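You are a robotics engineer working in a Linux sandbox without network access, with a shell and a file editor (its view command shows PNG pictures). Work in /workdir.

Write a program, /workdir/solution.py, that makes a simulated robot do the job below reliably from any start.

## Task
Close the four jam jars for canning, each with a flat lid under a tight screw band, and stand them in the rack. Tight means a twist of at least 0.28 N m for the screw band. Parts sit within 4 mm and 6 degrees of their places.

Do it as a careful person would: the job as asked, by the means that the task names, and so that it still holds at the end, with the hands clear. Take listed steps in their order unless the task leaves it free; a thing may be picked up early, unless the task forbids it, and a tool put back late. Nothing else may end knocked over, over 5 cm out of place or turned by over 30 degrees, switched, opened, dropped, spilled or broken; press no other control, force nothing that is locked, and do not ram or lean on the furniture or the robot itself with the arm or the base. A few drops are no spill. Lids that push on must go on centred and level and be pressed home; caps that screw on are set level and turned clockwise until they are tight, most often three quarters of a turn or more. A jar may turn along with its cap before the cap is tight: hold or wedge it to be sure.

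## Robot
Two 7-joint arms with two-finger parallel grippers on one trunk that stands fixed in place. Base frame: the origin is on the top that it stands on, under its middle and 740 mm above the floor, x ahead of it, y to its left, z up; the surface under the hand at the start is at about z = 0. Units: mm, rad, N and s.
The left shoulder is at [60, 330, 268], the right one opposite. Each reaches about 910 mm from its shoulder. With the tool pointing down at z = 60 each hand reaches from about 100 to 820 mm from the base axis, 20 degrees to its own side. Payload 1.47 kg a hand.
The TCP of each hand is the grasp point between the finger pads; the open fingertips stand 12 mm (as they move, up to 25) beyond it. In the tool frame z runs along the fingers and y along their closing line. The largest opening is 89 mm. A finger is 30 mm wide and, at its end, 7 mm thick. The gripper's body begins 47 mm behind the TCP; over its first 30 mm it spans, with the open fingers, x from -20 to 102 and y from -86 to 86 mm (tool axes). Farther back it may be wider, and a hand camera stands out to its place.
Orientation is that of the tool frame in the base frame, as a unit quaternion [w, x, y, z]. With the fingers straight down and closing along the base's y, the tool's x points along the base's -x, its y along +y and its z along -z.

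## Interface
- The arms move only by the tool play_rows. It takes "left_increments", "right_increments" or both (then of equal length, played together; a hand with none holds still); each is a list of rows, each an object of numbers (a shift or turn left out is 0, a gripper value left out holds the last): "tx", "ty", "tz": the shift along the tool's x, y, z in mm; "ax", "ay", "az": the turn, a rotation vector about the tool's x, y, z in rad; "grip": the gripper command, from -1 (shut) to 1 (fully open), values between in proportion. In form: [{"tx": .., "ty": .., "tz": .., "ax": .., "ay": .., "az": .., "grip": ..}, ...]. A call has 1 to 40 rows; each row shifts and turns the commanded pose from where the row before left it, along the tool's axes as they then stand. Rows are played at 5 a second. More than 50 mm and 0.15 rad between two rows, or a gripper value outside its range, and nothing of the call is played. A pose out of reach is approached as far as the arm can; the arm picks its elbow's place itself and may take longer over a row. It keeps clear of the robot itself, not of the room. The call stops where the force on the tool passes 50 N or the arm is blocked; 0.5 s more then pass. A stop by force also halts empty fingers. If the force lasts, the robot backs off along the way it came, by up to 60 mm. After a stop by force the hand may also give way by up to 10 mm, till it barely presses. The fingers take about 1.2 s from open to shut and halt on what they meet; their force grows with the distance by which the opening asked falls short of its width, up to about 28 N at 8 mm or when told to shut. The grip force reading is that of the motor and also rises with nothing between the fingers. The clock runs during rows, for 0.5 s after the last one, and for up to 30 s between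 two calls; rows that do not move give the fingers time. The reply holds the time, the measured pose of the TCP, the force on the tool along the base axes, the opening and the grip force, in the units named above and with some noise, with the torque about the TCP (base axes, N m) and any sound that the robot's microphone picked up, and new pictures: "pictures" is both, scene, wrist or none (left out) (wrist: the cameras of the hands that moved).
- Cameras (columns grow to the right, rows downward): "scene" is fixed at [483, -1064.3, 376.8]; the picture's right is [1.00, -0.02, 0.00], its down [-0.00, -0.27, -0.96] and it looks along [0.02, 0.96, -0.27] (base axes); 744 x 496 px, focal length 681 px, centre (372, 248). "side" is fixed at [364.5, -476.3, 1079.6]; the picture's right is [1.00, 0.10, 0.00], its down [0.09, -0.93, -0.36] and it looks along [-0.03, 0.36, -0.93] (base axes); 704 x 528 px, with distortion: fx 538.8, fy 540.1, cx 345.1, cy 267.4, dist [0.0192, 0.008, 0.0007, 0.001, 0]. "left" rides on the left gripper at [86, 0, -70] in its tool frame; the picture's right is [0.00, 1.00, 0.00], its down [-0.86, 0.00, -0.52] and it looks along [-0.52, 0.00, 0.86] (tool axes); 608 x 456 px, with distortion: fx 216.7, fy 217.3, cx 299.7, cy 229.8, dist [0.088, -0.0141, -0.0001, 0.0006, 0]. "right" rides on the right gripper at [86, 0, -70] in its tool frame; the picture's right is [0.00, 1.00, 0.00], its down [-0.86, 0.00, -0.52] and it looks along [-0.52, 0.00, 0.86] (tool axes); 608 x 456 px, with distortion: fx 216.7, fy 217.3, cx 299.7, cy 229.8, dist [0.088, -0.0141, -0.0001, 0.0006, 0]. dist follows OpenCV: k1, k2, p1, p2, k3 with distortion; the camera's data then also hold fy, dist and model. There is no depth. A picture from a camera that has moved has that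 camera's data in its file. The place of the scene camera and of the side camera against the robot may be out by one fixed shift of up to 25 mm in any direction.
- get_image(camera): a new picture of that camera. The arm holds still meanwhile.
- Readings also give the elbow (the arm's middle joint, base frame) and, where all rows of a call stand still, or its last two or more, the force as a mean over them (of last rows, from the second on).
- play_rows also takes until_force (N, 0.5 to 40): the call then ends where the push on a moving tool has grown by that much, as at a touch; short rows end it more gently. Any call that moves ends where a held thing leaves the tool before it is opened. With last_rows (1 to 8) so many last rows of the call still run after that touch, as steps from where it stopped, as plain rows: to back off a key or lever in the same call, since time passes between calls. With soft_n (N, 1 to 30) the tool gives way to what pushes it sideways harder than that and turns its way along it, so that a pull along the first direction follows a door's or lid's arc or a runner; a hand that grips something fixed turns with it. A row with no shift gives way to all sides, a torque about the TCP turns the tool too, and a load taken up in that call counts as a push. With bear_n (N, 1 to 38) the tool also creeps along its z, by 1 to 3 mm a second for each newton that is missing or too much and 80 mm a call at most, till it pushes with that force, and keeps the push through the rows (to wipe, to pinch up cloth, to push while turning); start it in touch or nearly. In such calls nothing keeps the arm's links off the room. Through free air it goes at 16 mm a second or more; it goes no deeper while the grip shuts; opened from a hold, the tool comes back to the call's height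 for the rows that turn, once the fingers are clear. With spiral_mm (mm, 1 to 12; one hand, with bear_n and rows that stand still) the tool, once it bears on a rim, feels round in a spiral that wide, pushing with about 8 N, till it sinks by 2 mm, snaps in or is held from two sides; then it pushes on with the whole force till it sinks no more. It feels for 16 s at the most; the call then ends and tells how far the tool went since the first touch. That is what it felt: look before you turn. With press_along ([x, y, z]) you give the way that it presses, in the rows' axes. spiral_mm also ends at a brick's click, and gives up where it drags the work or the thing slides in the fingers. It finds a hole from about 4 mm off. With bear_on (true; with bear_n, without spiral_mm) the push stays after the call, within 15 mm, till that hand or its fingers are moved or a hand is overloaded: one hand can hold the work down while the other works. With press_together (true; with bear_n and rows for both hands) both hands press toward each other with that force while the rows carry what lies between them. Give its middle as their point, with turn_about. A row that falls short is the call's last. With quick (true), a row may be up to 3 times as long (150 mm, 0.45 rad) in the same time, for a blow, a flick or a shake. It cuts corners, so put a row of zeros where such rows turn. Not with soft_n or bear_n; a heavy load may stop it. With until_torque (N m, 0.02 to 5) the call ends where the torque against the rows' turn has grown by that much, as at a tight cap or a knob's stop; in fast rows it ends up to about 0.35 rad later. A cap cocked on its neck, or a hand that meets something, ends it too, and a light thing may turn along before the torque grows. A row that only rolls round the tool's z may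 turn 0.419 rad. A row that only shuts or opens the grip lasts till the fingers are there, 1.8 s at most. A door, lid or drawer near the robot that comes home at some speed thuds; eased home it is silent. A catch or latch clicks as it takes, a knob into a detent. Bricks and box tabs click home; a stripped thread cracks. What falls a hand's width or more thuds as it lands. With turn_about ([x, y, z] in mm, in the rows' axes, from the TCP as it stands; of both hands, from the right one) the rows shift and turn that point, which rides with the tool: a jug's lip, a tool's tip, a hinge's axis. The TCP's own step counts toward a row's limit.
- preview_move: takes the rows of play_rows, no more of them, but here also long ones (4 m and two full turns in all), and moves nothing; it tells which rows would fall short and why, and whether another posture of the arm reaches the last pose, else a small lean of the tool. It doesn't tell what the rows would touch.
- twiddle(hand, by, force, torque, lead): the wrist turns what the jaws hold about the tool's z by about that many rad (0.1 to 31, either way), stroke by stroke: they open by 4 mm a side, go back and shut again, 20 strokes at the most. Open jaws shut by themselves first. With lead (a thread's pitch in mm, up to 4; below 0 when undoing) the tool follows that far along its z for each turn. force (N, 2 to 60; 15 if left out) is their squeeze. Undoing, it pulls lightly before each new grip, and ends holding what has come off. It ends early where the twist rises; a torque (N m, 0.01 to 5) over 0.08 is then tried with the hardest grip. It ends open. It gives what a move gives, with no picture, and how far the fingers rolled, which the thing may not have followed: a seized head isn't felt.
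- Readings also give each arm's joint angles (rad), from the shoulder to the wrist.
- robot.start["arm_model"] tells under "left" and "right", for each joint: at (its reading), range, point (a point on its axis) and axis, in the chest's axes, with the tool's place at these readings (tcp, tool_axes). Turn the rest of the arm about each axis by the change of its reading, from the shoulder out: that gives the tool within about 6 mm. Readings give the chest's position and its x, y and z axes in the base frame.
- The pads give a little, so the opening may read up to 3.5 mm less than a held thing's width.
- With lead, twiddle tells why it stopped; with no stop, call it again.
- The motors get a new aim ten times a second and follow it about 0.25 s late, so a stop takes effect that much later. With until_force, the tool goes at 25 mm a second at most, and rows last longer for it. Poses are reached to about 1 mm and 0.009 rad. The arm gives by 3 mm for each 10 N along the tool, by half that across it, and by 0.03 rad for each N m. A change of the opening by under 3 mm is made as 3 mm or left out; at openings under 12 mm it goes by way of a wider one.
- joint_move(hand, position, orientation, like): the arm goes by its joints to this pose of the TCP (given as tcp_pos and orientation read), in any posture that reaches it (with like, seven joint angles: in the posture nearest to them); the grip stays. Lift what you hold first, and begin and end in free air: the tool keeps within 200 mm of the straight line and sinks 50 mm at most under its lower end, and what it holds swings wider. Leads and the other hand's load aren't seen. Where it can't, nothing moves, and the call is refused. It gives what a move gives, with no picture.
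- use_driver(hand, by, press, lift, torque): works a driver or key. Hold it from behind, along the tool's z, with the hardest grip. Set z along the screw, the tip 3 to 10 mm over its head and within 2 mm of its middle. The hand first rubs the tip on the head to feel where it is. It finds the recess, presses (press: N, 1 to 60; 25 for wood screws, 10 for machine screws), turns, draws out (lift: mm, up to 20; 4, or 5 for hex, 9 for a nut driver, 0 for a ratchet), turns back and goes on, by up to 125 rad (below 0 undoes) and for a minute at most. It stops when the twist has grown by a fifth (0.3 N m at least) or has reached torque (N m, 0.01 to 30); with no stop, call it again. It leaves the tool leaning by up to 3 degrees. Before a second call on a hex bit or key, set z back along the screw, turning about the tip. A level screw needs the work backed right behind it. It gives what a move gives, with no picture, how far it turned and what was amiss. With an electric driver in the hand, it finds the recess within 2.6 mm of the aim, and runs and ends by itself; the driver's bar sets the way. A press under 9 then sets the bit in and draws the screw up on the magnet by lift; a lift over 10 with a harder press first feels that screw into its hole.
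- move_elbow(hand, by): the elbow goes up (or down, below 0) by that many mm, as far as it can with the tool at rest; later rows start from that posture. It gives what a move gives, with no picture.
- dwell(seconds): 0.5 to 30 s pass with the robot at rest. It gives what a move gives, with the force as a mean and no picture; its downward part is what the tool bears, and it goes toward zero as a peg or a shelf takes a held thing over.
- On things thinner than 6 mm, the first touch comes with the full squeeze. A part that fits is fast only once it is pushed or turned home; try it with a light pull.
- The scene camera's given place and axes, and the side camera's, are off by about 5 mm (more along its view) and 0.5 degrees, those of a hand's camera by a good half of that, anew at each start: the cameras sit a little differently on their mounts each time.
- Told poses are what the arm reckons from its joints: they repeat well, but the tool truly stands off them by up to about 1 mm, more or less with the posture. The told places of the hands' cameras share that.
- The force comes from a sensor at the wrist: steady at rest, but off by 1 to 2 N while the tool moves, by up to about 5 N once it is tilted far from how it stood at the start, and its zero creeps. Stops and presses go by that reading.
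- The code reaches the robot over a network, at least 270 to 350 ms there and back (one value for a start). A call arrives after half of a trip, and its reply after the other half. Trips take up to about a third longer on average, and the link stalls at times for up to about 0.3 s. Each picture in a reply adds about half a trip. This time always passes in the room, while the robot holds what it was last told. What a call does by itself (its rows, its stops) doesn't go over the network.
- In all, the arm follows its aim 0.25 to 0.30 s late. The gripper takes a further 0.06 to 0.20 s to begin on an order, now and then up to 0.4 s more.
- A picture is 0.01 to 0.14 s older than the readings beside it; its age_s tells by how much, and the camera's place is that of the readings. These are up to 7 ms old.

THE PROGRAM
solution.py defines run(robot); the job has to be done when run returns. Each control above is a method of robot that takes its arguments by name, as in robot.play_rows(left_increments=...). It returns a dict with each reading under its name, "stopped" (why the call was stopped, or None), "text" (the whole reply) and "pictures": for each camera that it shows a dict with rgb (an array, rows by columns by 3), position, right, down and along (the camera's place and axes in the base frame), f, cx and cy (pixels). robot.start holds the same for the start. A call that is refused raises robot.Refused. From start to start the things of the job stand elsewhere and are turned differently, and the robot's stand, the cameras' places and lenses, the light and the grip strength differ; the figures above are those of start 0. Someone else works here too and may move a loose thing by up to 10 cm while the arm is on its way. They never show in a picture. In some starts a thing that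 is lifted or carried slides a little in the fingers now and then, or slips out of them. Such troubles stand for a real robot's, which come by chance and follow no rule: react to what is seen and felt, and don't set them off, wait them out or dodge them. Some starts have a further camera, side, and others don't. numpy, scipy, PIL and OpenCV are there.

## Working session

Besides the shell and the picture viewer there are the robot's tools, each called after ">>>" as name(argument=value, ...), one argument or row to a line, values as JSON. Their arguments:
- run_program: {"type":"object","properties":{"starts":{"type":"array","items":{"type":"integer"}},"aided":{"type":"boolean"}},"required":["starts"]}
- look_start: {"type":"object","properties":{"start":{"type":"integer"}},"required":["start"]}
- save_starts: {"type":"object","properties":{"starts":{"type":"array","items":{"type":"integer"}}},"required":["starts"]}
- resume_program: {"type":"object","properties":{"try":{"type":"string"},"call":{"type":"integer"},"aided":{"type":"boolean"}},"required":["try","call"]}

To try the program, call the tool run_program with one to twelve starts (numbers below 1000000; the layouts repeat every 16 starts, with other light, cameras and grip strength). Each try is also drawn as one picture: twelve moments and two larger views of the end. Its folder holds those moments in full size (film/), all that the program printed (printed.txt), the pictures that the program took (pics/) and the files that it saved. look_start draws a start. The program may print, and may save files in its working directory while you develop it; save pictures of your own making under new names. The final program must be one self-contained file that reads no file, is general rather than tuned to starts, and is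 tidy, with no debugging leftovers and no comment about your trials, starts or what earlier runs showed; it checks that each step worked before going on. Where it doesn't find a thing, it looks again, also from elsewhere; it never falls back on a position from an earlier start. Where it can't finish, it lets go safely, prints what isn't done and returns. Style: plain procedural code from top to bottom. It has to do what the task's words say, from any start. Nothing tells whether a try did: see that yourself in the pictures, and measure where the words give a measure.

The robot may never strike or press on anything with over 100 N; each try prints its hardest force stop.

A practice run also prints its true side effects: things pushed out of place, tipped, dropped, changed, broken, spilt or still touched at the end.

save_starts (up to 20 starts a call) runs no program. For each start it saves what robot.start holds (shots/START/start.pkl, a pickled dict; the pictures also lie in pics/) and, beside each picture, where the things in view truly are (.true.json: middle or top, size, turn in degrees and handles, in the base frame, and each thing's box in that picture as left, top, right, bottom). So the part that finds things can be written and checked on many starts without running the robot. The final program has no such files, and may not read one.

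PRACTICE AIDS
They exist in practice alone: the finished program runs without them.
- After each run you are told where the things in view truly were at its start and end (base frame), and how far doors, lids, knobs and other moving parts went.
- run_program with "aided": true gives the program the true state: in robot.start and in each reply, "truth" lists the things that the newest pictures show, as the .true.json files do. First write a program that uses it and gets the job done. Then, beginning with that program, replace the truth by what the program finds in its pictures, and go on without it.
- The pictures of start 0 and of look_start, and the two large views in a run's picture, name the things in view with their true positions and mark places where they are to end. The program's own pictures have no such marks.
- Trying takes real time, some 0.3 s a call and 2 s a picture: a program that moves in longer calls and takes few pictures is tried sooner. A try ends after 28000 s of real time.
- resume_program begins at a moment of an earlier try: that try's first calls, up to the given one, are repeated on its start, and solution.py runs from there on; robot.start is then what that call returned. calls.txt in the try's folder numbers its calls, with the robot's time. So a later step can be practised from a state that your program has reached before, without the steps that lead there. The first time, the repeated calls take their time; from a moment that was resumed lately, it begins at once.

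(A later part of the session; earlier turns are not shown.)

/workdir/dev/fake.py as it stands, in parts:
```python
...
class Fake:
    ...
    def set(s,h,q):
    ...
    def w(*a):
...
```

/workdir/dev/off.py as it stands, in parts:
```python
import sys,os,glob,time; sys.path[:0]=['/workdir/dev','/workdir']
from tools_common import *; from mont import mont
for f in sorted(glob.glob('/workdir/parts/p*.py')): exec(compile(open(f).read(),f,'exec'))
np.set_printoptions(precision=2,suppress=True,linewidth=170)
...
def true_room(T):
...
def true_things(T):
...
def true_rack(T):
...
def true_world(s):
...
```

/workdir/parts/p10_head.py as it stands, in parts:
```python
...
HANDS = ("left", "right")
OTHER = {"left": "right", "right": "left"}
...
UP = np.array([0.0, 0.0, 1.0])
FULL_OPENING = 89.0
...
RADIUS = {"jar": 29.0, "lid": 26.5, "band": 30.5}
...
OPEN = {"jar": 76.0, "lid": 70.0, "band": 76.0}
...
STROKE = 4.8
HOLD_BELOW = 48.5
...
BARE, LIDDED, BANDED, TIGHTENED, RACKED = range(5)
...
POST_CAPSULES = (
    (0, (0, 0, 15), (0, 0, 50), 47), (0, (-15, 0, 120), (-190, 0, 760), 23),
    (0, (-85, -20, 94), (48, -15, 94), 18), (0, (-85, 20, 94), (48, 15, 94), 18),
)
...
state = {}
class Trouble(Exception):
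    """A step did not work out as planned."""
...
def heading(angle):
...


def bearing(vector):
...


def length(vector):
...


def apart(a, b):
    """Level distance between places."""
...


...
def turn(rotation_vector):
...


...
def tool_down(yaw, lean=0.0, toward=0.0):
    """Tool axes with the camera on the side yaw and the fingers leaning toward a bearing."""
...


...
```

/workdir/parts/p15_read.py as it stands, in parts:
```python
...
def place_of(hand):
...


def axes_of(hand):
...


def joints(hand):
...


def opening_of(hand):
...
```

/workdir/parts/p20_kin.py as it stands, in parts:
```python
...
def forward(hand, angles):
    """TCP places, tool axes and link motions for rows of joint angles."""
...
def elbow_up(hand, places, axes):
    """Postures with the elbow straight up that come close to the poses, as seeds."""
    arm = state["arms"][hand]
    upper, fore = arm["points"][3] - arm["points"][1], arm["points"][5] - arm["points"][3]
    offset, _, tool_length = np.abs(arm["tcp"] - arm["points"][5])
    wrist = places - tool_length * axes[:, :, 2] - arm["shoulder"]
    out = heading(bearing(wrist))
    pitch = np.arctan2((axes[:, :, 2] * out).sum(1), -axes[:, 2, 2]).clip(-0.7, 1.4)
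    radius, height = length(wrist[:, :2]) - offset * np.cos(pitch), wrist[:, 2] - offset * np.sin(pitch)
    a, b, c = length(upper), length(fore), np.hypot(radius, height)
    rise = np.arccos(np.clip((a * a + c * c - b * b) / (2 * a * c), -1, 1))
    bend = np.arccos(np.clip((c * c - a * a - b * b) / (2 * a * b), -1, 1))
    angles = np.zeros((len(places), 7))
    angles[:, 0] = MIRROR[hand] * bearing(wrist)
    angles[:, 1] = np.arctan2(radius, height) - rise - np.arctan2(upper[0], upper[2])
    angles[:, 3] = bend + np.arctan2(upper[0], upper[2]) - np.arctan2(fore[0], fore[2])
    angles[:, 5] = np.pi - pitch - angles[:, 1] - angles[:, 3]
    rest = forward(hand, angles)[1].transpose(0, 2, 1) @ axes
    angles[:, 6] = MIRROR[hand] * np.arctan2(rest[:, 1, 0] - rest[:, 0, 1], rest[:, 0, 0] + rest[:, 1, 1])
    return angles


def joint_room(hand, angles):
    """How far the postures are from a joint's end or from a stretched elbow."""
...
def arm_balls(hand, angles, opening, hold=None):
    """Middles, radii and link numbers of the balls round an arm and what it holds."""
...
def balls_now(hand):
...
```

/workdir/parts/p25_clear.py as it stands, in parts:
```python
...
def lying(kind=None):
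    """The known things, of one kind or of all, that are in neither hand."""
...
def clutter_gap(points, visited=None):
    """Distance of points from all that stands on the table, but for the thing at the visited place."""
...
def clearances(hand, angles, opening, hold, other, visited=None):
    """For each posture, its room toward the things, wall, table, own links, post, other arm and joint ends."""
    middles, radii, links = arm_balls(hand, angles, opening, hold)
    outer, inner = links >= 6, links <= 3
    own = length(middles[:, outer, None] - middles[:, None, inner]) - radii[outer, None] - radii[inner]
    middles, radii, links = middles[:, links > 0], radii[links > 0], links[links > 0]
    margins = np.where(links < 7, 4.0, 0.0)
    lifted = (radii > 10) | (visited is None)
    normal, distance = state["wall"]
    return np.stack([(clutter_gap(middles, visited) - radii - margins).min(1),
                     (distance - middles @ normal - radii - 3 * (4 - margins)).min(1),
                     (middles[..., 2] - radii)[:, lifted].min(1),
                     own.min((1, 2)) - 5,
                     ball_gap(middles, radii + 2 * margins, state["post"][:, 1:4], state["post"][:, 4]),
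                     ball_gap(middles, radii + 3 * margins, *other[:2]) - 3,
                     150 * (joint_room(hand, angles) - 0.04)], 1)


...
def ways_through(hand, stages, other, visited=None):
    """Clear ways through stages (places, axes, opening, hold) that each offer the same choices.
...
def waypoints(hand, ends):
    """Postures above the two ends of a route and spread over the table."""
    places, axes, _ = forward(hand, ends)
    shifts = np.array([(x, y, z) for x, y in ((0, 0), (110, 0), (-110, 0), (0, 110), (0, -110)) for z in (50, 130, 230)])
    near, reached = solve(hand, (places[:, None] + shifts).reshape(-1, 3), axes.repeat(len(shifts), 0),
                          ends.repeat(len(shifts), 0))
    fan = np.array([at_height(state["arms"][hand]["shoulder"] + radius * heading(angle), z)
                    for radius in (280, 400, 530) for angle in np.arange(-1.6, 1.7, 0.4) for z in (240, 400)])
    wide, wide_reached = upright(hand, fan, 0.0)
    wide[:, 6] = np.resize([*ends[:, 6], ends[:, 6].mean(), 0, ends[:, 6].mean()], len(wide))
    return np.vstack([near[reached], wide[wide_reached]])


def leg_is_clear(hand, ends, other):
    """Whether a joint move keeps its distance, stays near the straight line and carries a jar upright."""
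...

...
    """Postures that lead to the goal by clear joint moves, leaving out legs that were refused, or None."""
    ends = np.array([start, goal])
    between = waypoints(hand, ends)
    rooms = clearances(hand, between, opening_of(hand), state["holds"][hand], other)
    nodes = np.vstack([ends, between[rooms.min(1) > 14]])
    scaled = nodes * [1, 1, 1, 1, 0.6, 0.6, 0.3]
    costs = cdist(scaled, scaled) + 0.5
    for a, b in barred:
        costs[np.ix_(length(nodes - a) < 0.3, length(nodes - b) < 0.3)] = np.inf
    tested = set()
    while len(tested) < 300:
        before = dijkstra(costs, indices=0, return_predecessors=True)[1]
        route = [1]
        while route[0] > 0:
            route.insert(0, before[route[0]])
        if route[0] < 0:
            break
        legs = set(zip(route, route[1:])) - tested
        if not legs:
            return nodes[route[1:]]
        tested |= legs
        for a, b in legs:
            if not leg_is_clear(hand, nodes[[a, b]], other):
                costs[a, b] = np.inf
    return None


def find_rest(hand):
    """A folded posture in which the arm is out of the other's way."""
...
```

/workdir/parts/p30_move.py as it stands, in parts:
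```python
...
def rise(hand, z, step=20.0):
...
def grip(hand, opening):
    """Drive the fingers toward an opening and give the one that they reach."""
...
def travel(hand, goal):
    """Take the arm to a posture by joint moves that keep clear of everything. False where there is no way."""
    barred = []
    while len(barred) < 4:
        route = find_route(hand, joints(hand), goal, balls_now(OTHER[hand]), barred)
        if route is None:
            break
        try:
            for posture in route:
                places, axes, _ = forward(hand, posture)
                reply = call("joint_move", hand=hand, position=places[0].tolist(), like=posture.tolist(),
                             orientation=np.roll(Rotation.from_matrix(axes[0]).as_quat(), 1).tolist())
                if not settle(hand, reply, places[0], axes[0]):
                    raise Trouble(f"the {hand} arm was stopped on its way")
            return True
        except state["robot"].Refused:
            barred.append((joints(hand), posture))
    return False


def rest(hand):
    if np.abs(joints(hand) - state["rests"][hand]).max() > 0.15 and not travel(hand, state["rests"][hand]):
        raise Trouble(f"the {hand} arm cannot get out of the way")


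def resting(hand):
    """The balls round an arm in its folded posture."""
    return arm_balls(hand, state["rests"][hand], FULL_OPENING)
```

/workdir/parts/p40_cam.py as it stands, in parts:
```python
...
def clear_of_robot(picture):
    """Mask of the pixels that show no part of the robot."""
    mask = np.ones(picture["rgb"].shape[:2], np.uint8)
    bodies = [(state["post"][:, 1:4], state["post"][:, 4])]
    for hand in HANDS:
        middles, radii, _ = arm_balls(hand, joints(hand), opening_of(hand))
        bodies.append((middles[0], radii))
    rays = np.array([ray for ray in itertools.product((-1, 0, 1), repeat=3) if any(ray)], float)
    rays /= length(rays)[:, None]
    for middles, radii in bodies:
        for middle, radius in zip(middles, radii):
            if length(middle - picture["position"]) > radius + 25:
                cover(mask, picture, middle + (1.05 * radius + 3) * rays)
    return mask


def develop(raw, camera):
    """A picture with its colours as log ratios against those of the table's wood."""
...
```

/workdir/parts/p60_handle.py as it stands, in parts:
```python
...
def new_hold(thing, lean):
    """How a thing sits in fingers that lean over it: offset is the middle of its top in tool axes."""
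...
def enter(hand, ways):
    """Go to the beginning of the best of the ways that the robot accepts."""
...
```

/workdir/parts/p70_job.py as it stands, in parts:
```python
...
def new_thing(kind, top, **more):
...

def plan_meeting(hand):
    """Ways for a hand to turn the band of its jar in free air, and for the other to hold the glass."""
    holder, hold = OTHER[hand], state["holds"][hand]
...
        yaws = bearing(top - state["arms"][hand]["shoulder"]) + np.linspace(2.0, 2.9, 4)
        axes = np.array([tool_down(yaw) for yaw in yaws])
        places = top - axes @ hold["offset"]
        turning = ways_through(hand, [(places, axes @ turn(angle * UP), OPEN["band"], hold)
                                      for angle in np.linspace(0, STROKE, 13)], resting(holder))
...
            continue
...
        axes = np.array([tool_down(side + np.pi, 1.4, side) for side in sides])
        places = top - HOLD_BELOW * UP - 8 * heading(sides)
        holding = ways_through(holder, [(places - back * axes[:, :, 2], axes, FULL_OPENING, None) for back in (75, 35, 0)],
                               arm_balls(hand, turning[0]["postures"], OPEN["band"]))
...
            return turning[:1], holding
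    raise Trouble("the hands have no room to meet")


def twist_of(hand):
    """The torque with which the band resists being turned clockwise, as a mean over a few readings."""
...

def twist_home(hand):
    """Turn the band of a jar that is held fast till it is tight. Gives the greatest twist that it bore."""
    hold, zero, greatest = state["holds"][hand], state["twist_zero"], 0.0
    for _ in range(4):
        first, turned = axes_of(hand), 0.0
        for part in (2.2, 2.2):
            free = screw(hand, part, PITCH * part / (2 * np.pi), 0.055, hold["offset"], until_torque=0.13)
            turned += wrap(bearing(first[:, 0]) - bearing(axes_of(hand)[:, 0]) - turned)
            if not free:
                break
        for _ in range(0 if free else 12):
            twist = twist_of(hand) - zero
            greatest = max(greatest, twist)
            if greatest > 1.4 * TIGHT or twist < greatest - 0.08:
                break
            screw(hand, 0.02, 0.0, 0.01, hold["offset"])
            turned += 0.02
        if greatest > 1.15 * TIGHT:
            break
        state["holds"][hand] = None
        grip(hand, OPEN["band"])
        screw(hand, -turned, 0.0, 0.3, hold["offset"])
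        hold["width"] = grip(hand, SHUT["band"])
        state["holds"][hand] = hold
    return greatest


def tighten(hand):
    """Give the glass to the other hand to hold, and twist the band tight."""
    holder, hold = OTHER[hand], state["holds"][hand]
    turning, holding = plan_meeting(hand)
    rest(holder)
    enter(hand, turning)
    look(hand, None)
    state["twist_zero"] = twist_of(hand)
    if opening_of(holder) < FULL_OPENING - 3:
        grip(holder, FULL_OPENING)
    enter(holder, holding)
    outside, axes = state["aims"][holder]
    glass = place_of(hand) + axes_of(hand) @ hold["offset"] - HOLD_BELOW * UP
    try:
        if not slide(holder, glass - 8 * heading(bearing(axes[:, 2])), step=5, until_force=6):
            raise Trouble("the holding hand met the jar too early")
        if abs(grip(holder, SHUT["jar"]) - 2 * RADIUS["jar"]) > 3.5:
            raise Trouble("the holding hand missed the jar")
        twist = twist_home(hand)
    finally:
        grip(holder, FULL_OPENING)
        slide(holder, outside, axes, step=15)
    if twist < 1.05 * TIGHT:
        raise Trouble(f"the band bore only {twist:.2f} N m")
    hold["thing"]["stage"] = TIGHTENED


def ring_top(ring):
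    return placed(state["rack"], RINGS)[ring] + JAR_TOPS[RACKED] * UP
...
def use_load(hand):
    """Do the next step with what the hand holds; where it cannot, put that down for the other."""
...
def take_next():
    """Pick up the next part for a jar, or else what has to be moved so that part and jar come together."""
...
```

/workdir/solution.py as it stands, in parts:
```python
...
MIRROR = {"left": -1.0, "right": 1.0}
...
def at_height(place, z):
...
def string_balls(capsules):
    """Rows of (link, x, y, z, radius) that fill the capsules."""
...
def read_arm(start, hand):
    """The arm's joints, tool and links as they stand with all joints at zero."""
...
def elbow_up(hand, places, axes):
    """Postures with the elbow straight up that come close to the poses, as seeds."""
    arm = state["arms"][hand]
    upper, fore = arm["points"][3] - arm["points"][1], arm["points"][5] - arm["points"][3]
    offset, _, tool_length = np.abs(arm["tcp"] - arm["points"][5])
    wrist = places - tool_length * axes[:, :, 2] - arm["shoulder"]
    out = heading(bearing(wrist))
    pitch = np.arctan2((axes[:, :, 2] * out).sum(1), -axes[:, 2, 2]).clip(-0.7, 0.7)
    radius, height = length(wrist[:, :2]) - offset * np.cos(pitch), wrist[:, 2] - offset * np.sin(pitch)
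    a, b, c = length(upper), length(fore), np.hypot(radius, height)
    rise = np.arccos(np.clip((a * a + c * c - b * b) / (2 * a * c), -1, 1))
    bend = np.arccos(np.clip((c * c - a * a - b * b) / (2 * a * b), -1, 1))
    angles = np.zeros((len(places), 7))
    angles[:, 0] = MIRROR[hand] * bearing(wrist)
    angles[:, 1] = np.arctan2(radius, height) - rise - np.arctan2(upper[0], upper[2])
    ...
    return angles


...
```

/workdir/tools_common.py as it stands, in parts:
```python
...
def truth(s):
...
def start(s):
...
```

```bash
cd /workdir; cat > dev/ed.py <<'EOF'
def sub(f,*pairs):
    f='/workdir/parts/'+f+'.py' if '/' not in f else f
    s=open(f).read()
    for a,b in zip(pairs[::2],pairs[1::2]):
        assert s.count(a)==1,(s.count(a),a)
        s=s.replace(a,b)
    open(f,'w').write(s)
def redef(f,name,text):
    import re
    f='/workdir/parts/'+f+'.py'; s=open(f).read()
    m=re.search(r'^def '+name+r'\(.*?(?=^def |^# -----|\Z)',s,re.S|re.M)
    s=s[:m.start()]+(text.strip('\n')+'\n\n\n' if text.strip() else '')+s[m.end():]
    open(f,'w').write(s.rstrip('\n')+'\n\n')
EOF
cat > /tmp/e.py <<'EOF'
import sys; sys.path.insert(0,'/workdir/dev'); from ed import *
sub('p25_clear','''def find_route(hand, goal, barred):''','''def find_route(hand, start, goal, other, barred=()):''',
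'''    other = balls_now(OTHER[hand])
    ends = np.array([joints(hand), goal])''','''    ends = np.array([start, goal])''',
'''((0, 0), (80, 0), (-80, 0), (0, 80), (0, -80)) for z in (50, 130, 230)''','''((0, 0), (110, 0), (-110, 0), (0, 110), (0, -110)) for z in (50, 130, 230)''',
'len(tested) < 600','len(tested) < 300')
sub('p30_move','find_route(hand, goal, barred)','find_route(hand, joints(hand), goal, balls_now(OTHER[hand]), barred)')
sub('p20_kin','.clip(-0.7, 0.7)','.clip(-0.7, 1.4)')
redef('p70_job','plan_meeting','''
def plan_meeting(hand):
    """Ways for a hand to turn the band of its jar in free air, and for the other to hold the glass."""
    holder, hold = OTHER[hand], state["holds"][hand]
    tops = np.array(list(itertools.product(range(240, 561, 60), range(-300, 301, 60), (240.0, 290.0))))
    costs = ((400 - apart(tops, state["arms"][hand]["shoulder"])).clip(0) + 2 * tops[:, 2]
             + np.abs(apart(tops, state["arms"][holder]["shoulder"]) - 600) - 3 * np.minimum(clutter_gap(tops), 150))
    for top in tops[np.argsort(costs)[:40]]:
        yaws = bearing(top - state["arms"][hand]["shoulder"]) + np.linspace(2.0, 2.9, 4)
        axes = np.array([tool_down(yaw) for yaw in yaws])
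        places = top - axes @ hold["offset"]
        turning = ways_through(hand, [(places, axes @ turn(angle * UP), OPEN["band"], hold)
                                      for angle in np.linspace(0, STROKE, 13)], resting(holder))
        if not turning or turning[0]["room"] < 4:
            continue
        sides = bearing(top - state["arms"][holder]["shoulder"]) + np.linspace(-2.0, 2.0, 21)
        axes = np.array([tool_down(side + np.pi, 1.4, side) for side in sides])
        places = top - HOLD_BELOW * UP - 8 * heading(sides)
        holding = ways_through(holder, [(places - back * axes[:, :, 2], axes, FULL_OPENING, None) for back in (75, 35, 0)],
                               arm_balls(hand, turning[0]["postures"], OPEN["band"]))
        holding = [way for way in holding if way["room"] > 4 and np.abs(way["postures"][:, 5]).min() > 0.3]
        waiting = arm_balls(hand, turning[0]["postures"][0], OPEN["band"], hold)
        if holding and find_route(holder, state["rests"][holder], holding[0]["postures"][0], waiting) is not None:
            return turning[:1], holding
    raise Trouble("the hands have no room to meet")
''')
EOF
python /tmp/e.py; cat > /tmp/a.py <<'EOF'
import sys; sys.path.insert(0,'/workdir/dev')
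from fake import *
for s in range(16):
  for h in HANDS:
    true_world(s); n,o=state['wall']; state['wall']=(n,o+10); state['rests']={h:find_rest(h) for h in HANDS}
    g=OTHER[h]; j=lying('jar')[0]; j['stage']=BANDED; state['holds'][h]=new_hold(j,0.); t=time.time()
    turning,holding=plan_meeting(h); w=holding[0]; q=w['postures'][-1]
    r=find_route(g,state['rests'][g],w['postures'][0],arm_balls(h,turning[0]['postures'][0],76,state['holds'][h]))
    print(s,g[0],q,forward(g,q)[0][0].round(),round(w['room']),round(turning[0]['room']),len(r),round(time.time()-t,1))
EOF
OMP_NUM_THREADS=1 python /tmp/a.py
```

```text
0 r [ 0.65  0.47 -0.01  1.99  1.6   1.33  0.7 ] [364. 173. 191.] 10 66 1 2.2
0 l [ 1.28  0.53 -0.1   1.9  -1.57  1.28 -0.73] [ 472. -121.  192.] 10 77 4 1.2
1 r [0.36 0.53 0.1  1.9  1.57 1.28 0.73] [482. 112. 192.] 10 47 1 0.2
1 l [0.36 0.52 0.1  1.9  1.57 1.28 0.73] [ 482. -112.  192.] 10 77 1 0.2
2 r [ 1.15  0.81  0.13  1.42 -1.35  1.71 -0.86] [473. 124. 192.] 10 77 4 1.1
2 l [ 0.98  0.74  0.21  1.54 -1.21  1.91 -0.73] [475.  -6. 192.] 10 83 2 2.7
3 r [-0.22  0.77  0.18  1.48  0.75  2.02  0.68] [ 486. -186.  192.] 10 43 1 0.2
3 l [ 1.24  0.43  0.07  2.04 -1.61  1.36 -0.68] [ 412. -121.  191.] 10 77 2 0.8
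4 r [ 1.28  0.53 -0.1   1.9  -1.57  1.28 -0.73] [472. 121. 192.] 10 47 2 1.0
4 l [ 1.15  0.81  0.13  1.42 -1.35  1.71 -0.86] [ 473. -124.  192.] 10 77 4 0.7
5 r [ 0.11  0.72 -0.22  1.58  1.2   1.91  0.71] [ 543. -127.  192.] 10 43 1 0.2
5 l [ 1.28  0.53 -0.1   1.9  -1.57  1.28 -0.73] [ 472. -121.  192.] 10 77 4 1.2
6 r [ 1.28  0.53 -0.1   1.9  -1.57  1.28 -0.73] [472. 121. 192.] 10 77 4 1.1
6 l [ 0.8   0.5   0.21  1.94 -1.45  1.58 -0.69] [534.  55. 192.] 10 87 2 1.6
7 r [ 0.65  0.47 -0.01  1.99  1.6   1.33  0.7 ] [364. 173. 191.] 10 64 1 0.2
7 l [ 1.28  0.53 -0.1   1.9  -1.57  1.28 -0.73] [ 472. -121.  192.] 10 77 2 0.5
8 r [0.19 0.5  0.24 1.95 1.13 1.57 0.69] [365.  54. 192.] 10 80 1 0.2
8 l [ 1.15  0.81  0.13  1.42 -1.35  1.71 -0.86] [ 473. -124.  192.] 10 77 4 0.9
9 r [ 1.28  0.52 -0.1   1.9  -1.57  1.28 -0.73] [472. 121. 192.] 10 77 4 1.1
9 l [ 0.98  0.74  0.21  1.54 -1.21  1.91 -0.73] [475.  -6. 192.] 10 87 2 2.0
10 r [ 1.15  0.81  0.13  1.42 -1.35  1.71 -0.86] [473. 124. 192.] 10 77 2 0.7
10 l [-0.29  0.07  0.26  2.55  1.73  1.26  0.52] [478. 128. 192.] 10 87 1 0.2
11 r [ 0.22  0.37 -0.15  2.13  1.61  1.4   0.65] [540. -68. 192.] 10 42 1 0.2
11 l [ 1.28  0.52 -0.1   1.9  -1.57  1.28 -0.73] [ 472. -121.  192.] 10 77 4 1.1
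12 r [ 1.15  0.81  0.13  1.42 -1.35  1.71 -0.86] [473. 124. 192.] 10 77 4 1.1
12 l [-0.25  0.72  0.26  1.6   0.99  1.71  0.79] [543. 127. 192.] 10 52 1 0.3
13 r [ 1.15  0.81  0.13  1.42 -1.35  1.71 -0.86] [473. 124. 192.] 10 77 4 1.0
13 l [ 1.14  0.45 -0.27  2.04 -1.3   1.42 -0.69] [534. 114. 192.] 10 52 2 1.3
14 r [ 1.15  0.81  0.13  1.42 -1.35  1.71 -0.86] [473. 124. 192.] 10 77 4 1.2
14 l [ 0.65  0.47 -0.01  1.99  1.6   1.33  0.7 ] [ 364. -173.  191.] 10 69 1 0.2
15 r [ 1.15  0.81  0.13  1.42 -1.35  1.71 -0.86] [473. 124. 192.] 10 77 3 1.0
15 l [0.36 0.53 0.1  1.9  1.57 1.28 0.73] [ 482. -112.  192.] 10 47 1 0.2
```

```bash
cd /workdir; cat > /tmp/e.py <<'EOF'
import sys; sys.path.insert(0,'/workdir/dev'); from ed import *
sub('p70_job','''        if holding and find_route(holder, state["rests"][holder], holding[0]["postures"][0], waiting) is not None:
            return turning[:1], holding
    raise Trouble("the hands have no room to meet")''','''        direct = [way for way in holding
                  if leg_is_clear(holder, np.array([state["rests"][holder], way["postures"][0]]), waiting)]
        if direct:
            return turning[:1], direct
        roundabout += [(turning[:1], holding)] if holding else []
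    if not roundabout:
        raise Trouble("the hands have no room to meet")
    return roundabout[hold["thing"]["fails"] % len(roundabout)]''',
'''    for top in tops[np.argsort(costs)[:40]]:''','''    roundabout = []
    for top in tops[np.argsort(costs)[hold["thing"]["fails"]:60]]:''')
EOF
python /tmp/e.py; OMP_NUM_THREADS=1 python /tmp/a.py
```

```text
0 r [ 0.15  0.32 -0.22  2.22  1.59  1.43  0.62] [ 539. -128.  192.] 10 43 1 0.4
0 l [ 1.28  0.53 -0.1   1.9  -1.57  1.28 -0.73] [ 472. -121.  192.] 10 77 4 8.1
1 r [0.36 0.53 0.1  1.9  1.57 1.28 0.73] [482. 112. 192.] 10 47 1 0.3
1 l [0.36 0.52 0.1  1.9  1.57 1.28 0.73] [ 482. -112.  192.] 10 77 1 0.2
2 r [ 1.15  0.81  0.13  1.42 -1.35  1.71 -0.86] [473. 124. 192.] 10 77 4 8.5
2 l [ 0.52  0.59 -0.22  1.8   1.31  1.74  0.7 ] [425. -54. 192.] 10 79 1 0.3
3 r [-0.22  0.77  0.18  1.48  0.75  2.02  0.68] [ 486. -186.  192.] 10 43 1 0.5
3 l [0.86 0.48 0.01 1.97 1.59 1.32 0.71] [ 245. -234.  191.] 10 15 1 5.3
4 r [0.36 0.53 0.1  1.9  1.57 1.28 0.73] [482. 112. 192.] 10 47 1 0.3
4 l [0.36 0.53 0.1  1.9  1.57 1.28 0.73] [ 482. -112.  192.] 10 77 1 0.2
5 r [ 0.11  0.72 -0.22  1.58  1.2   1.91  0.71] [ 543. -127.  192.] 10 43 1 0.4
5 l [ 1.28  0.53 -0.1   1.9  -1.57  1.28 -0.73] [ 472. -121.  192.] 10 77 4 8.6
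6 r [ 1.28  0.53 -0.1   1.9  -1.57  1.28 -0.73] [472. 121. 192.] 10 77 4 9.3
6 l [ 0.22  0.37 -0.15  2.13  1.61  1.4   0.65] [540.  68. 192.] 10 87 1 0.3
7 r [ 0.65  0.47 -0.01  1.99  1.6   1.33  0.7 ] [364. 173. 191.] 10 64 1 0.2
7 l [0.21 0.37 0.35 2.17 1.5  1.25 0.64] [ 363. -113.  191.] 10 50 1 1.5
8 r [0.19 0.5  0.24 1.95 1.13 1.57 0.69] [365.  54. 192.] 10 80 1 0.3
8 l [ 1.15  0.81  0.13  1.42 -1.35  1.71 -0.86] [ 473. -124.  192.] 10 77 4 8.0
9 r [ 1.28  0.52 -0.1   1.9  -1.57  1.28 -0.73] [472. 121. 192.] 10 77 4 9.2
9 l [ 0.4   0.34 -0.2   2.19  1.6   1.42  0.63] [481.   8. 192.] 10 87 1 0.3
10 r [0.7  0.53 0.12 1.89 1.56 1.27 0.74] [305. 233. 191.] 10 74 1 4.5
10 l [-0.29  0.07  0.26  2.55  1.73  1.26  0.52] [478. 128. 192.] 10 87 1 0.5
11 r [ 0.22  0.37 -0.15  2.13  1.61  1.4   0.65] [540. -68. 192.] 10 42 1 0.3
11 l [ 1.28  0.52 -0.1   1.9  -1.57  1.28 -0.73] [ 472. -121.  192.] 10 77 4 7.7
12 r [ 1.15  0.81  0.13  1.42 -1.35  1.71 -0.86] [473. 124. 192.] 10 77 4 7.7
12 l [-0.25  0.72  0.26  1.6   0.99  1.71  0.79] [543. 127. 192.] 10 52 1 0.4
13 r [ 1.15  0.81  0.13  1.42 -1.35  1.71 -0.86] [473. 124. 192.] 10 77 4 8.2
13 l [ 0.15  0.32 -0.22  2.22  1.59  1.43  0.62] [539. 128. 192.] 10 52 1 0.4
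14 r [ 1.15  0.81  0.13  1.42 -1.35  1.71 -0.86] [473. 124. 192.] 10 77 4 8.1
14 l [ 0.65  0.47 -0.01  1.99  1.6   1.33  0.7 ] [ 364. -173.  191.] 10 69 1 0.2
15 r [0.36 0.53 0.1  1.9  1.57 1.28 0.73] [482. 112. 192.] 10 77 1 0.2
15 l [0.36 0.53 0.1  1.9  1.57 1.28 0.73] [ 482. -112.  192.] 10 47 1 0.3
```

```bash
cd /workdir; cat > /tmp/e.py <<'EOF'
import sys; sys.path.insert(0,'/workdir/dev'); from ed import *
redef('p70_job','plan_meeting','''
def plan_meeting(hand):
    """Where a hand waits with its jar, how it then turns the band, and how the other comes to hold the glass."""
    holder, hold = OTHER[hand], state["holds"][hand]
    tops = np.array(list(itertools.product(range(240, 561, 60), range(-300, 301, 60), (240.0, 290.0))))
    costs = ((400 - apart(tops, state["arms"][hand]["shoulder"])).clip(0) + 2 * tops[:, 2]
             + np.abs(apart(tops, state["arms"][holder]["shoulder"]) - 560) - 3 * np.minimum(clutter_gap(tops), 150))
    for tried, top in enumerate(tops[np.argsort(costs)[hold["thing"]["fails"]:70]]):
        yaws = bearing(top - state["arms"][hand]["shoulder"]) + np.linspace(2.0, 2.9, 4)
        axes = np.array([tool_down(yaw) for yaw in yaws])
        places = top - axes @ hold["offset"]
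        turning = ways_through(hand, [(places, axes @ turn(angle * UP), OPEN["band"], hold)
                                      for angle in np.linspace(0, STROKE, 13)], resting(holder))
        if not turning or turning[0]["room"] < 4:
            continue
        sides = bearing(top - state["arms"][holder]["shoulder"]) + np.linspace(-2.0, 2.0, 21)
        axes = np.array([tool_down(side + np.pi, 1.4, side) for side in sides])
        places = top - HOLD_BELOW * UP - 8 * heading(sides)
        holding = ways_through(holder, [(places - back * axes[:, :, 2], axes, FULL_OPENING, None) for back in (75, 35, 0)],
                               arm_balls(hand, turning[0]["postures"], OPEN["band"]))
        holding = [way for way in holding if way["room"] > 4 and np.abs(way["postures"][:, 5]).min() > 0.3]
        there = turning[0]["postures"][0]
        for way, aside in itertools.product(holding[:8 if tried < 30 else 1], (0.0, 0.8)):
            wait = there - aside * np.eye(7)[0]
            ends, waiting = np.array([state["rests"][holder], way["postures"][0]]), arm_balls(hand, wait, 61, hold)
            if (clearances(hand, wait, 61, hold, resting(holder)).min() > 10
                    and leg_is_clear(hand, np.array([wait, there]), arm_balls(holder, ends[1], FULL_OPENING))
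                    and (leg_is_clear(holder, ends, waiting) if tried < 30 else find_route(holder, *ends, waiting) is not None)):
                return wait, turning[0], way
    raise Trouble("the hands have no room to meet")
''')
sub('p70_job','''    turning, holding = plan_meeting(hand)
    rest(holder)
    enter(hand, turning)
    look(hand, None)
    state["twist_zero"] = twist_of(hand)
    if opening_of(holder) < FULL_OPENING - 3:
        grip(holder, FULL_OPENING)
    enter(holder, holding)
''','''    rest(holder)
    if opening_of(holder) < FULL_OPENING - 3:
        grip(holder, FULL_OPENING)
    wait, turning, holding = plan_meeting(hand)
    if not travel(hand, wait):
        raise Trouble("the jar cannot be brought to the other hand")
    enter(holder, [holding])
    enter(hand, [turning])
    look(hand, None)
    zero = twist_of(hand)
''','twist = twist_home(hand)','twist = twist_home(hand, zero)','def twist_home(hand):','def twist_home(hand, zero):',
'hold, zero, greatest = state["holds"][hand], state["twist_zero"], 0.0','hold, greatest = state["holds"][hand], 0.0')
sub('p30_move','''    barred = []
''','''    barred = []
    if np.abs(joints(hand) - goal).max() < 0.05 and length(forward(hand, goal)[0][0] - state["aims"][hand][0]) < 1:
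        return True
''')
EOF
python /tmp/e.py; export OMP_NUM_THREADS=1; (timeout 500 python dev/fake.py 0 1 2 3 4 5 6 7 > /tmp/o1 2>&1 &  timeout 500 python dev/fake.py 8 9 10 11 12 13 14 15 > /tmp/o2 2>&1; wait); cat /tmp/o1 /tmp/o2 | grep -v '^    \|^   $'; grep -A5 '^12 \|^15 \|^4 \|^1 ' /tmp/o1 /tmp/o2 -h
```

```text
Traceback (most recent call last):
  File "/workdir/dev/fake.py", line 54, in <module>
  File "/workdir/dev/fake.py", line 46, in dry
  File "/workdir/parts/p70_job.py", line 174, in use_load
  File "/workdir/dev/fake.py", line 31, in w
  File "/workdir/parts/p70_job.py", line 116, in tighten
  File "/workdir/parts/p70_job.py", line 71, in plan_meeting
  File "/workdir/parts/p25_clear.py", line 50, in clearances
ValueError: all input arrays must have the same shape
Traceback (most recent call last):
  File "/workdir/dev/fake.py", line 54, in <module>
  File "/workdir/dev/fake.py", line 46, in dry
  File "/workdir/parts/p70_job.py", line 174, in use_load
  File "/workdir/dev/fake.py", line 31, in w
  File "/workdir/parts/p70_job.py", line 116, in tighten
  File "/workdir/parts/p70_job.py", line 71, in plan_meeting
  File "/workdir/parts/p25_clear.py", line 50, in clearances
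ValueError: all input arrays must have the same shape
```

```bash
cd /workdir; cat > /tmp/e.py <<'EOF'
import sys; sys.path.insert(0,'/workdir/dev'); from ed import *
sub('p25_clear','150 * (joint_room(hand, angles) - 0.04)','150 * (joint_room(hand, np.atleast_2d(angles)) - 0.04)')
EOF
python /tmp/e.py; export OMP_NUM_THREADS=1; (timeout 500 python dev/fake.py 0 1 2 3 4 5 6 7 > /tmp/o1 2>&1 &  timeout 500 python dev/fake.py 8 9 10 11 12 13 14 15 > /tmp/o2 2>&1; wait); cat /tmp/o1 /tmp/o2 | grep -v '^    \|^   $'; grep -A5 '^12 \|^15 \|^4 \|^1 ' /tmp/o1 /tmp/o2 -h
```

```text
0  36s moves 69
1 TROUBLE the left arm cannot get out of the way 9s moves 20
2  41s moves 60
3  16s moves 53
4 TROUBLE the left arm cannot get out of the way 11s moves 23
5  54s moves 64
6  38s moves 70
7  9s moves 48
8  35s moves 60
9  38s moves 47
10  16s moves 48
11  38s moves 67
12  43s moves 64
13  29s moves 57
14  28s moves 60
15 TROUBLE the right arm cannot get out of the way 3s moves 11
1 TROUBLE the left arm cannot get out of the way 9s moves 20
    L:lid(690,48) >(611,171) L:band(221,-19) >screw >T >rack
    R:lid(110,48) >(226,-135) R:band(-2,206)@-0.4 >ASIDE R:band(464,-90) >screw >T >rack
   
2  41s moves 60
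    R:jar(167,222)@-0.4 >ASIDE L:lid(525,381) >(344,-150) L:band(627,494) >screw >T >rack
--
4 TROUBLE the left arm cannot get out of the way 11s moves 23
    R:jar(94,-192)@0.4 >ASIDE R:lid(110,48) >(359,-210) L:band(246,-204) >screw >T >rack
    L:lid(690,48) >(210,68) R:band(17,-96) >screw >T >rack
   
5  54s moves 64
    R:jar(80,121)@0.2 >ASIDE R:lid(525,-381) >(269,59) R:band(607,-499) >screw >T >rack
--
12  43s moves 64
    L:lid(525,381) >(506,247) L:band(436,438) >screw >T >rack
    L:lid(592,313) >(608,490) L:band(726,394) >screw >T >rack
    L:lid(182,-98) >(393,115) L:band(292,-180) >screw >T >rack
    L:lid(115,-30) >(236,64) R:band(110,199)@-0.4 >ASIDE L:band(375,60) >screw >T >ASIDE R:jar(359,105) >rack
   
--
15 TROUBLE the right arm cannot get out of the way 3s moves 11
    L:lid(110,-48) >(179,-133) L:band(-11,-119)@0.2 >ASIDE L:band(224,15) >screw >T >rack
   
```

```bash
cd /workdir; cat > /tmp/e.py <<'EOF'
import sys; sys.path.insert(0,'/workdir/dev'); from ed import *
redef('p30_move','rest','''
def rest(hand):
    """Fold an arm out of the way; the other one makes room first where it has to."""
    if np.abs(joints(hand) - state["rests"][hand]).max() > 0.15 and not travel(hand, state["rests"][hand]):
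        if not all(travel(arm, state["rests"][arm]) for arm in (OTHER[hand], hand)):
            raise Trouble(f"the {hand} arm cannot get out of the way")
''')
sub('p70_job','''    hold["thing"]["stage"] = TIGHTENED
''','''    hold["thing"]["stage"] = TIGHTENED
    if wait[0] != turning["postures"][0, 0]:
        travel(hand, wait)
''')
sub('p40_cam','''        middles, radii, _ = arm_balls(hand, joints(hand), opening_of(hand))
''','''        middles, radii, _ = arm_balls(hand, joints(hand), opening_of(hand))
''')
EOF
python /tmp/e.py
cat > dev/log.py <<'EOF'

# ================================================================ development wrapper
import time, pickle, traceback
np.set_printoptions(precision=1, suppress=True, linewidth=200)
DEV = {"n": 0, "pic": 0, "ctx": "", "truth": None, "t0": time.time()}
_call = call
def call(control, **a):
    t = time.time(); DEV["n"] += 1
    h = a.get("hand") or a.get("camera") or ("left" if "left_increments" in a else "right" if "right_increments" in a else DEV.get("h", "left"))
    if h not in HANDS: h = "left"
    DEV["h"] = h
    try: r = _call(control, **a)
    except state["robot"].Refused as e:
        print(f"  [{DEV['n']}] {control} {h[0]} REFUSED {str(e)[:200]}", np.round(a.get("position", 0)), np.round(a.get("like", 0), 2).tolist()); raise
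    if control == "preview_move":
        if "fall short" in r["text"]: print(f"  [{DEV['n']}] PREVIEW", r["text"][:300])
    elif control == "get_image":
        DEV["truth"] = r.get("truth")
        raw = dict(r["pictures"][a["camera"]]); raw["rgb"] = cv2.imencode(".png", raw["rgb"])[1]
        DEV["pic"] += 1
        pickle.dump(dict(raw=raw, camera=a["camera"], reading={k: v for k, v in state["reading"].items() if k not in ("pictures", "truth")}, truth=r.get("truth"), ctx=DEV["ctx"], n=DEV["n"],
                         state={k: state.get(k) for k in ("things", "holds", "rack", "mounts", "leaflet", "wall", "stands")}, target=DEV.get("target")), open(f"p{DEV['pic']:03d}.pkl", "wb"))
        print(f"  [{DEV['n']}] picture p{DEV['pic']:03d} {a['camera']}")
    else:
        rows = a.get(h + "_increments", [])
        what = control[:5] + (f" grip{rows[0]['grip']:.2f}" if rows and "grip" in rows[0] else f" x{len(rows)}" if rows else "") + "".join(f" {k[6:]}{v}" for k, v in a.items() if k.startswith("until"))
        ex = {k: v for k, v in r.items() if k not in DEV["keys"] and k != "truth" and "joints allow" not in k and "mean force" not in k and "stopped in" not in k}
        if control == "joint_move" and np.abs(joints(h) - a["like"]).max() > 0.08: ex["QERR"] = np.round(joints(h) - a["like"], 2).tolist()
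        print(f"  [{DEV['n']}] {h[0]} {what} t={r['time']} p={r[h+'_tcp_pos']} yaw={np.degrees(bearing(axes_of(h)[:,0])):.0f} F={r.get(h+'_mean force') or r[h+'_force']} Tz={r[h+'_torque'][2]} w={r[h+'_gripper_width']} {(r['stopped'] or '').replace('the force on the tool changed by as much as was asked','F')[:110]}", ex or "")
    return r
def _spy(name):
    f = globals()[name]
    def w(*a):
        show = [f"{x['kind']}{x['top']}" if isinstance(x, dict) and "top" in x else x for x in a]
        DEV["ctx"] = name
        print(name.upper(), *show, f"(real {time.time() - DEV['t0']:.0f})")
        try: r = f(*a)
        except Trouble as e:
            print("TROUBLE in", name, e); raise
        if r is not None: print("   ->", name, r)
        return r
    globals()[name] = w
for _n in ("take", "put_lid", "run_band_down", "tighten", "twist_home", "stow", "set_aside", "survey", "recover", "calibrate"):
    if _n in globals(): _spy(_n)
_lower = lower
def lower(hand, top, **k):
    r = _lower(hand, top, **k); print(f"   lower {top} -> {r:.1f}"); return r
_run = run
def run(robot):
    DEV["keys"] = set(robot.start)
    pickle.dump(robot.start, open("start.pkl", "wb"))
    try: _run(robot)
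    except Exception: print("CRASH", traceback.format_exc())
    print(f"END real {time.time() - DEV['t0']:.0f}")
    print(" " * 2500)
EOF
cat > dev/aided.py <<'EOF'

def snap(hand):
    return develop(call("get_image", camera=hand)["pictures"][hand], hand)
def view(hand, place, yaw):
    yaws = yaw + np.array([0, 0.4, -0.4])
    ways = ways_through(hand, [(np.tile(place, (3, 1)), np.array([tool_down(y) for y in yaws]), opening_of(hand), None)], balls_now(OTHER[hand]))
    ways.sort(key=lambda w: w["cost"] + 5 * (w["choice"] > 0))
    if ways and travel(hand, ways[0]["postures"][0]): return call("get_image", camera=hand)
def look(hand, target):
    DEV["target"] = target
    call("get_image", camera=hand); calm = True
    T = DEV["truth"]; hold = state["holds"][hand]
    for t in T:
        kind = t["name"].split()[-1]; c = np.array(t["centre"], float)
        if kind == "rack":
            calm &= apart(c, state["rack"]) < 8; state["rack"] = np.array([*c[:2], np.radians(t["yaw"])])
        if kind not in RADIUS: continue
        if hold and length(c - place_of(hand)) < 62 and c[2] > 95:
            print("      held", kind, (c - place_of(hand)) @ axes_of(hand), t["tilt"], "believed", hold["offset"]); continue
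        if isinstance(target, dict) and apart(c, target["top"]) < 40: print("      true", kind, c, t["tilt"], t["yaw"], t["foot_top_z"])
        if kind != "jar" and c[2] > 50: continue
        near = min(lying(kind), key=lambda k: apart(k["top"], c), default=None)
        if near is not None and apart(near["top"], c) < 120:
            if apart(near["top"], c) > 8: calm = False; print("      MOVED", kind, near["top"], c)
            near["top"] = at_height(c, near["top"][2])
    return calm
def run(robot):
    S = robot.start
    state.update(robot=robot, reading=S, arms={h: read_arm(S, h) for h in HANDS}, mounts={}, post=string_balls(POST_CAPSULES), holds={h: None for h in HANDS}, things=[], stands=[], rack=None, jar=None, busy=None)
    state["aims"] = {h: (place_of(h), axes_of(h)) for h in HANDS}
    lf = [t for t in S["truth"] if t["name"] == "leaflet"][0]["centre"]
    W = min(WORLDS, key=lambda w: np.hypot(w["leaflet"][0] - lf[0], w["leaflet"][1] - lf[1]))
    state.update(leaflet=np.array(W["leaflet"]), wall=(np.array(W["wall"][0]), W["wall"][1] + 10), rack=np.array(W["rack"]))
    for k, p in W["things"]: new_thing(k, np.array(p), **({"stage": BARE} if k == "jar" else {}))
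    state["stands"] = [(at_height(t["top"], 20), 28) for t in lying("lid")]
    state["footprints"] = np.array([t["top"] for t in lying()])
    state["rests"] = {h: find_rest(h) for h in HANDS}
    DEV["ctx"] = "survey"
    for h in HANDS:
        call("move_elbow", hand=h, by=300); rise(h, 360, 40)
    for h in HANDS:
        rest(OTHER[h]); s = -MIRROR[h]
        DEV["ctx"] = "survey"
        for p, rolls in (([230, 140 * s, 330], (-2.1, 0, 2.1)), ([560, 220 * s, 330], (2.3, 0, -2.3))):
            p = np.array(p, float)
            for roll in rolls: view(h, p, bearing(p - state["arms"][h]["shoulder"]) + roll)
        DEV["ctx"] = "calib"
        sh = state["arms"][h]["shoulder"]; p = at_height(state["rack"], 150); a = bearing(p - sh)
        p = at_height(sh + heading(a) * np.clip(apart(p, sh), 320, 620), 150)
        for roll in (-2.35, -0.8, 0.8, 2.35): view(h, p, a + roll)
    rest("right"); DEV["ctx"] = "scene"; call("get_image", camera="scene")
    for k in range(45):
        held = [h for h in HANDS if state["holds"][h]]
        try:
            if held: use_load(held[0])
            elif all(j["stage"] == RACKED for j in lying("jar")): print("ALL DONE"); break
            else: take_next()
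        except Trouble as e:
            print("TROUBLE", e); h = DEV["h"]; DEV["ctx"] = "trouble"
            call("dwell", seconds=2)
            for c in (h, "scene"):
                call("get_image", camera=c); print([(t["name"][-4:], t["centre"], t["tilt"], t["foot_top_z"]) for t in DEV["truth"]])
            break
EOF
cat > dev/build.py <<'EOF'
import sys,glob,re
src='\n\n\n'.join(open(f).read().strip('\n') for f in sorted(glob.glob('/workdir/parts/p*.py')))+'\n'
for m in sys.argv[1:]:
    if m=='aided':
        sys.path.insert(0,'/workdir/dev'); from off import *
        W=[]
        for s in range(16):
            T=truth(s); L,(n,o),_=true_room(T)
            W.append(dict(leaflet=L.tolist(),wall=(n.tolist(),float(o)),rack=true_rack(T).tolist(),things=[(t['kind'],t['top'].tolist()) for t in true_things(T)]))
        src+='WORLDS='+repr(W)+'\n'
    src+=open(f'/workdir/dev/{m}.py').read()
open('/workdir/solution.py','w').write(src); compile(src,'s','exec'); print(src.count('\n'),'lines')
EOF
export OMP_NUM_THREADS=1; python dev/fake.py 1 4 15 | grep -v '^    \|^   $'; python dev/build.py aided log
```

```text
1  11s moves 51
4  10s moves 59
15 TROUBLE the right hand cannot get at the place 6s moves 18
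1201 lines
```

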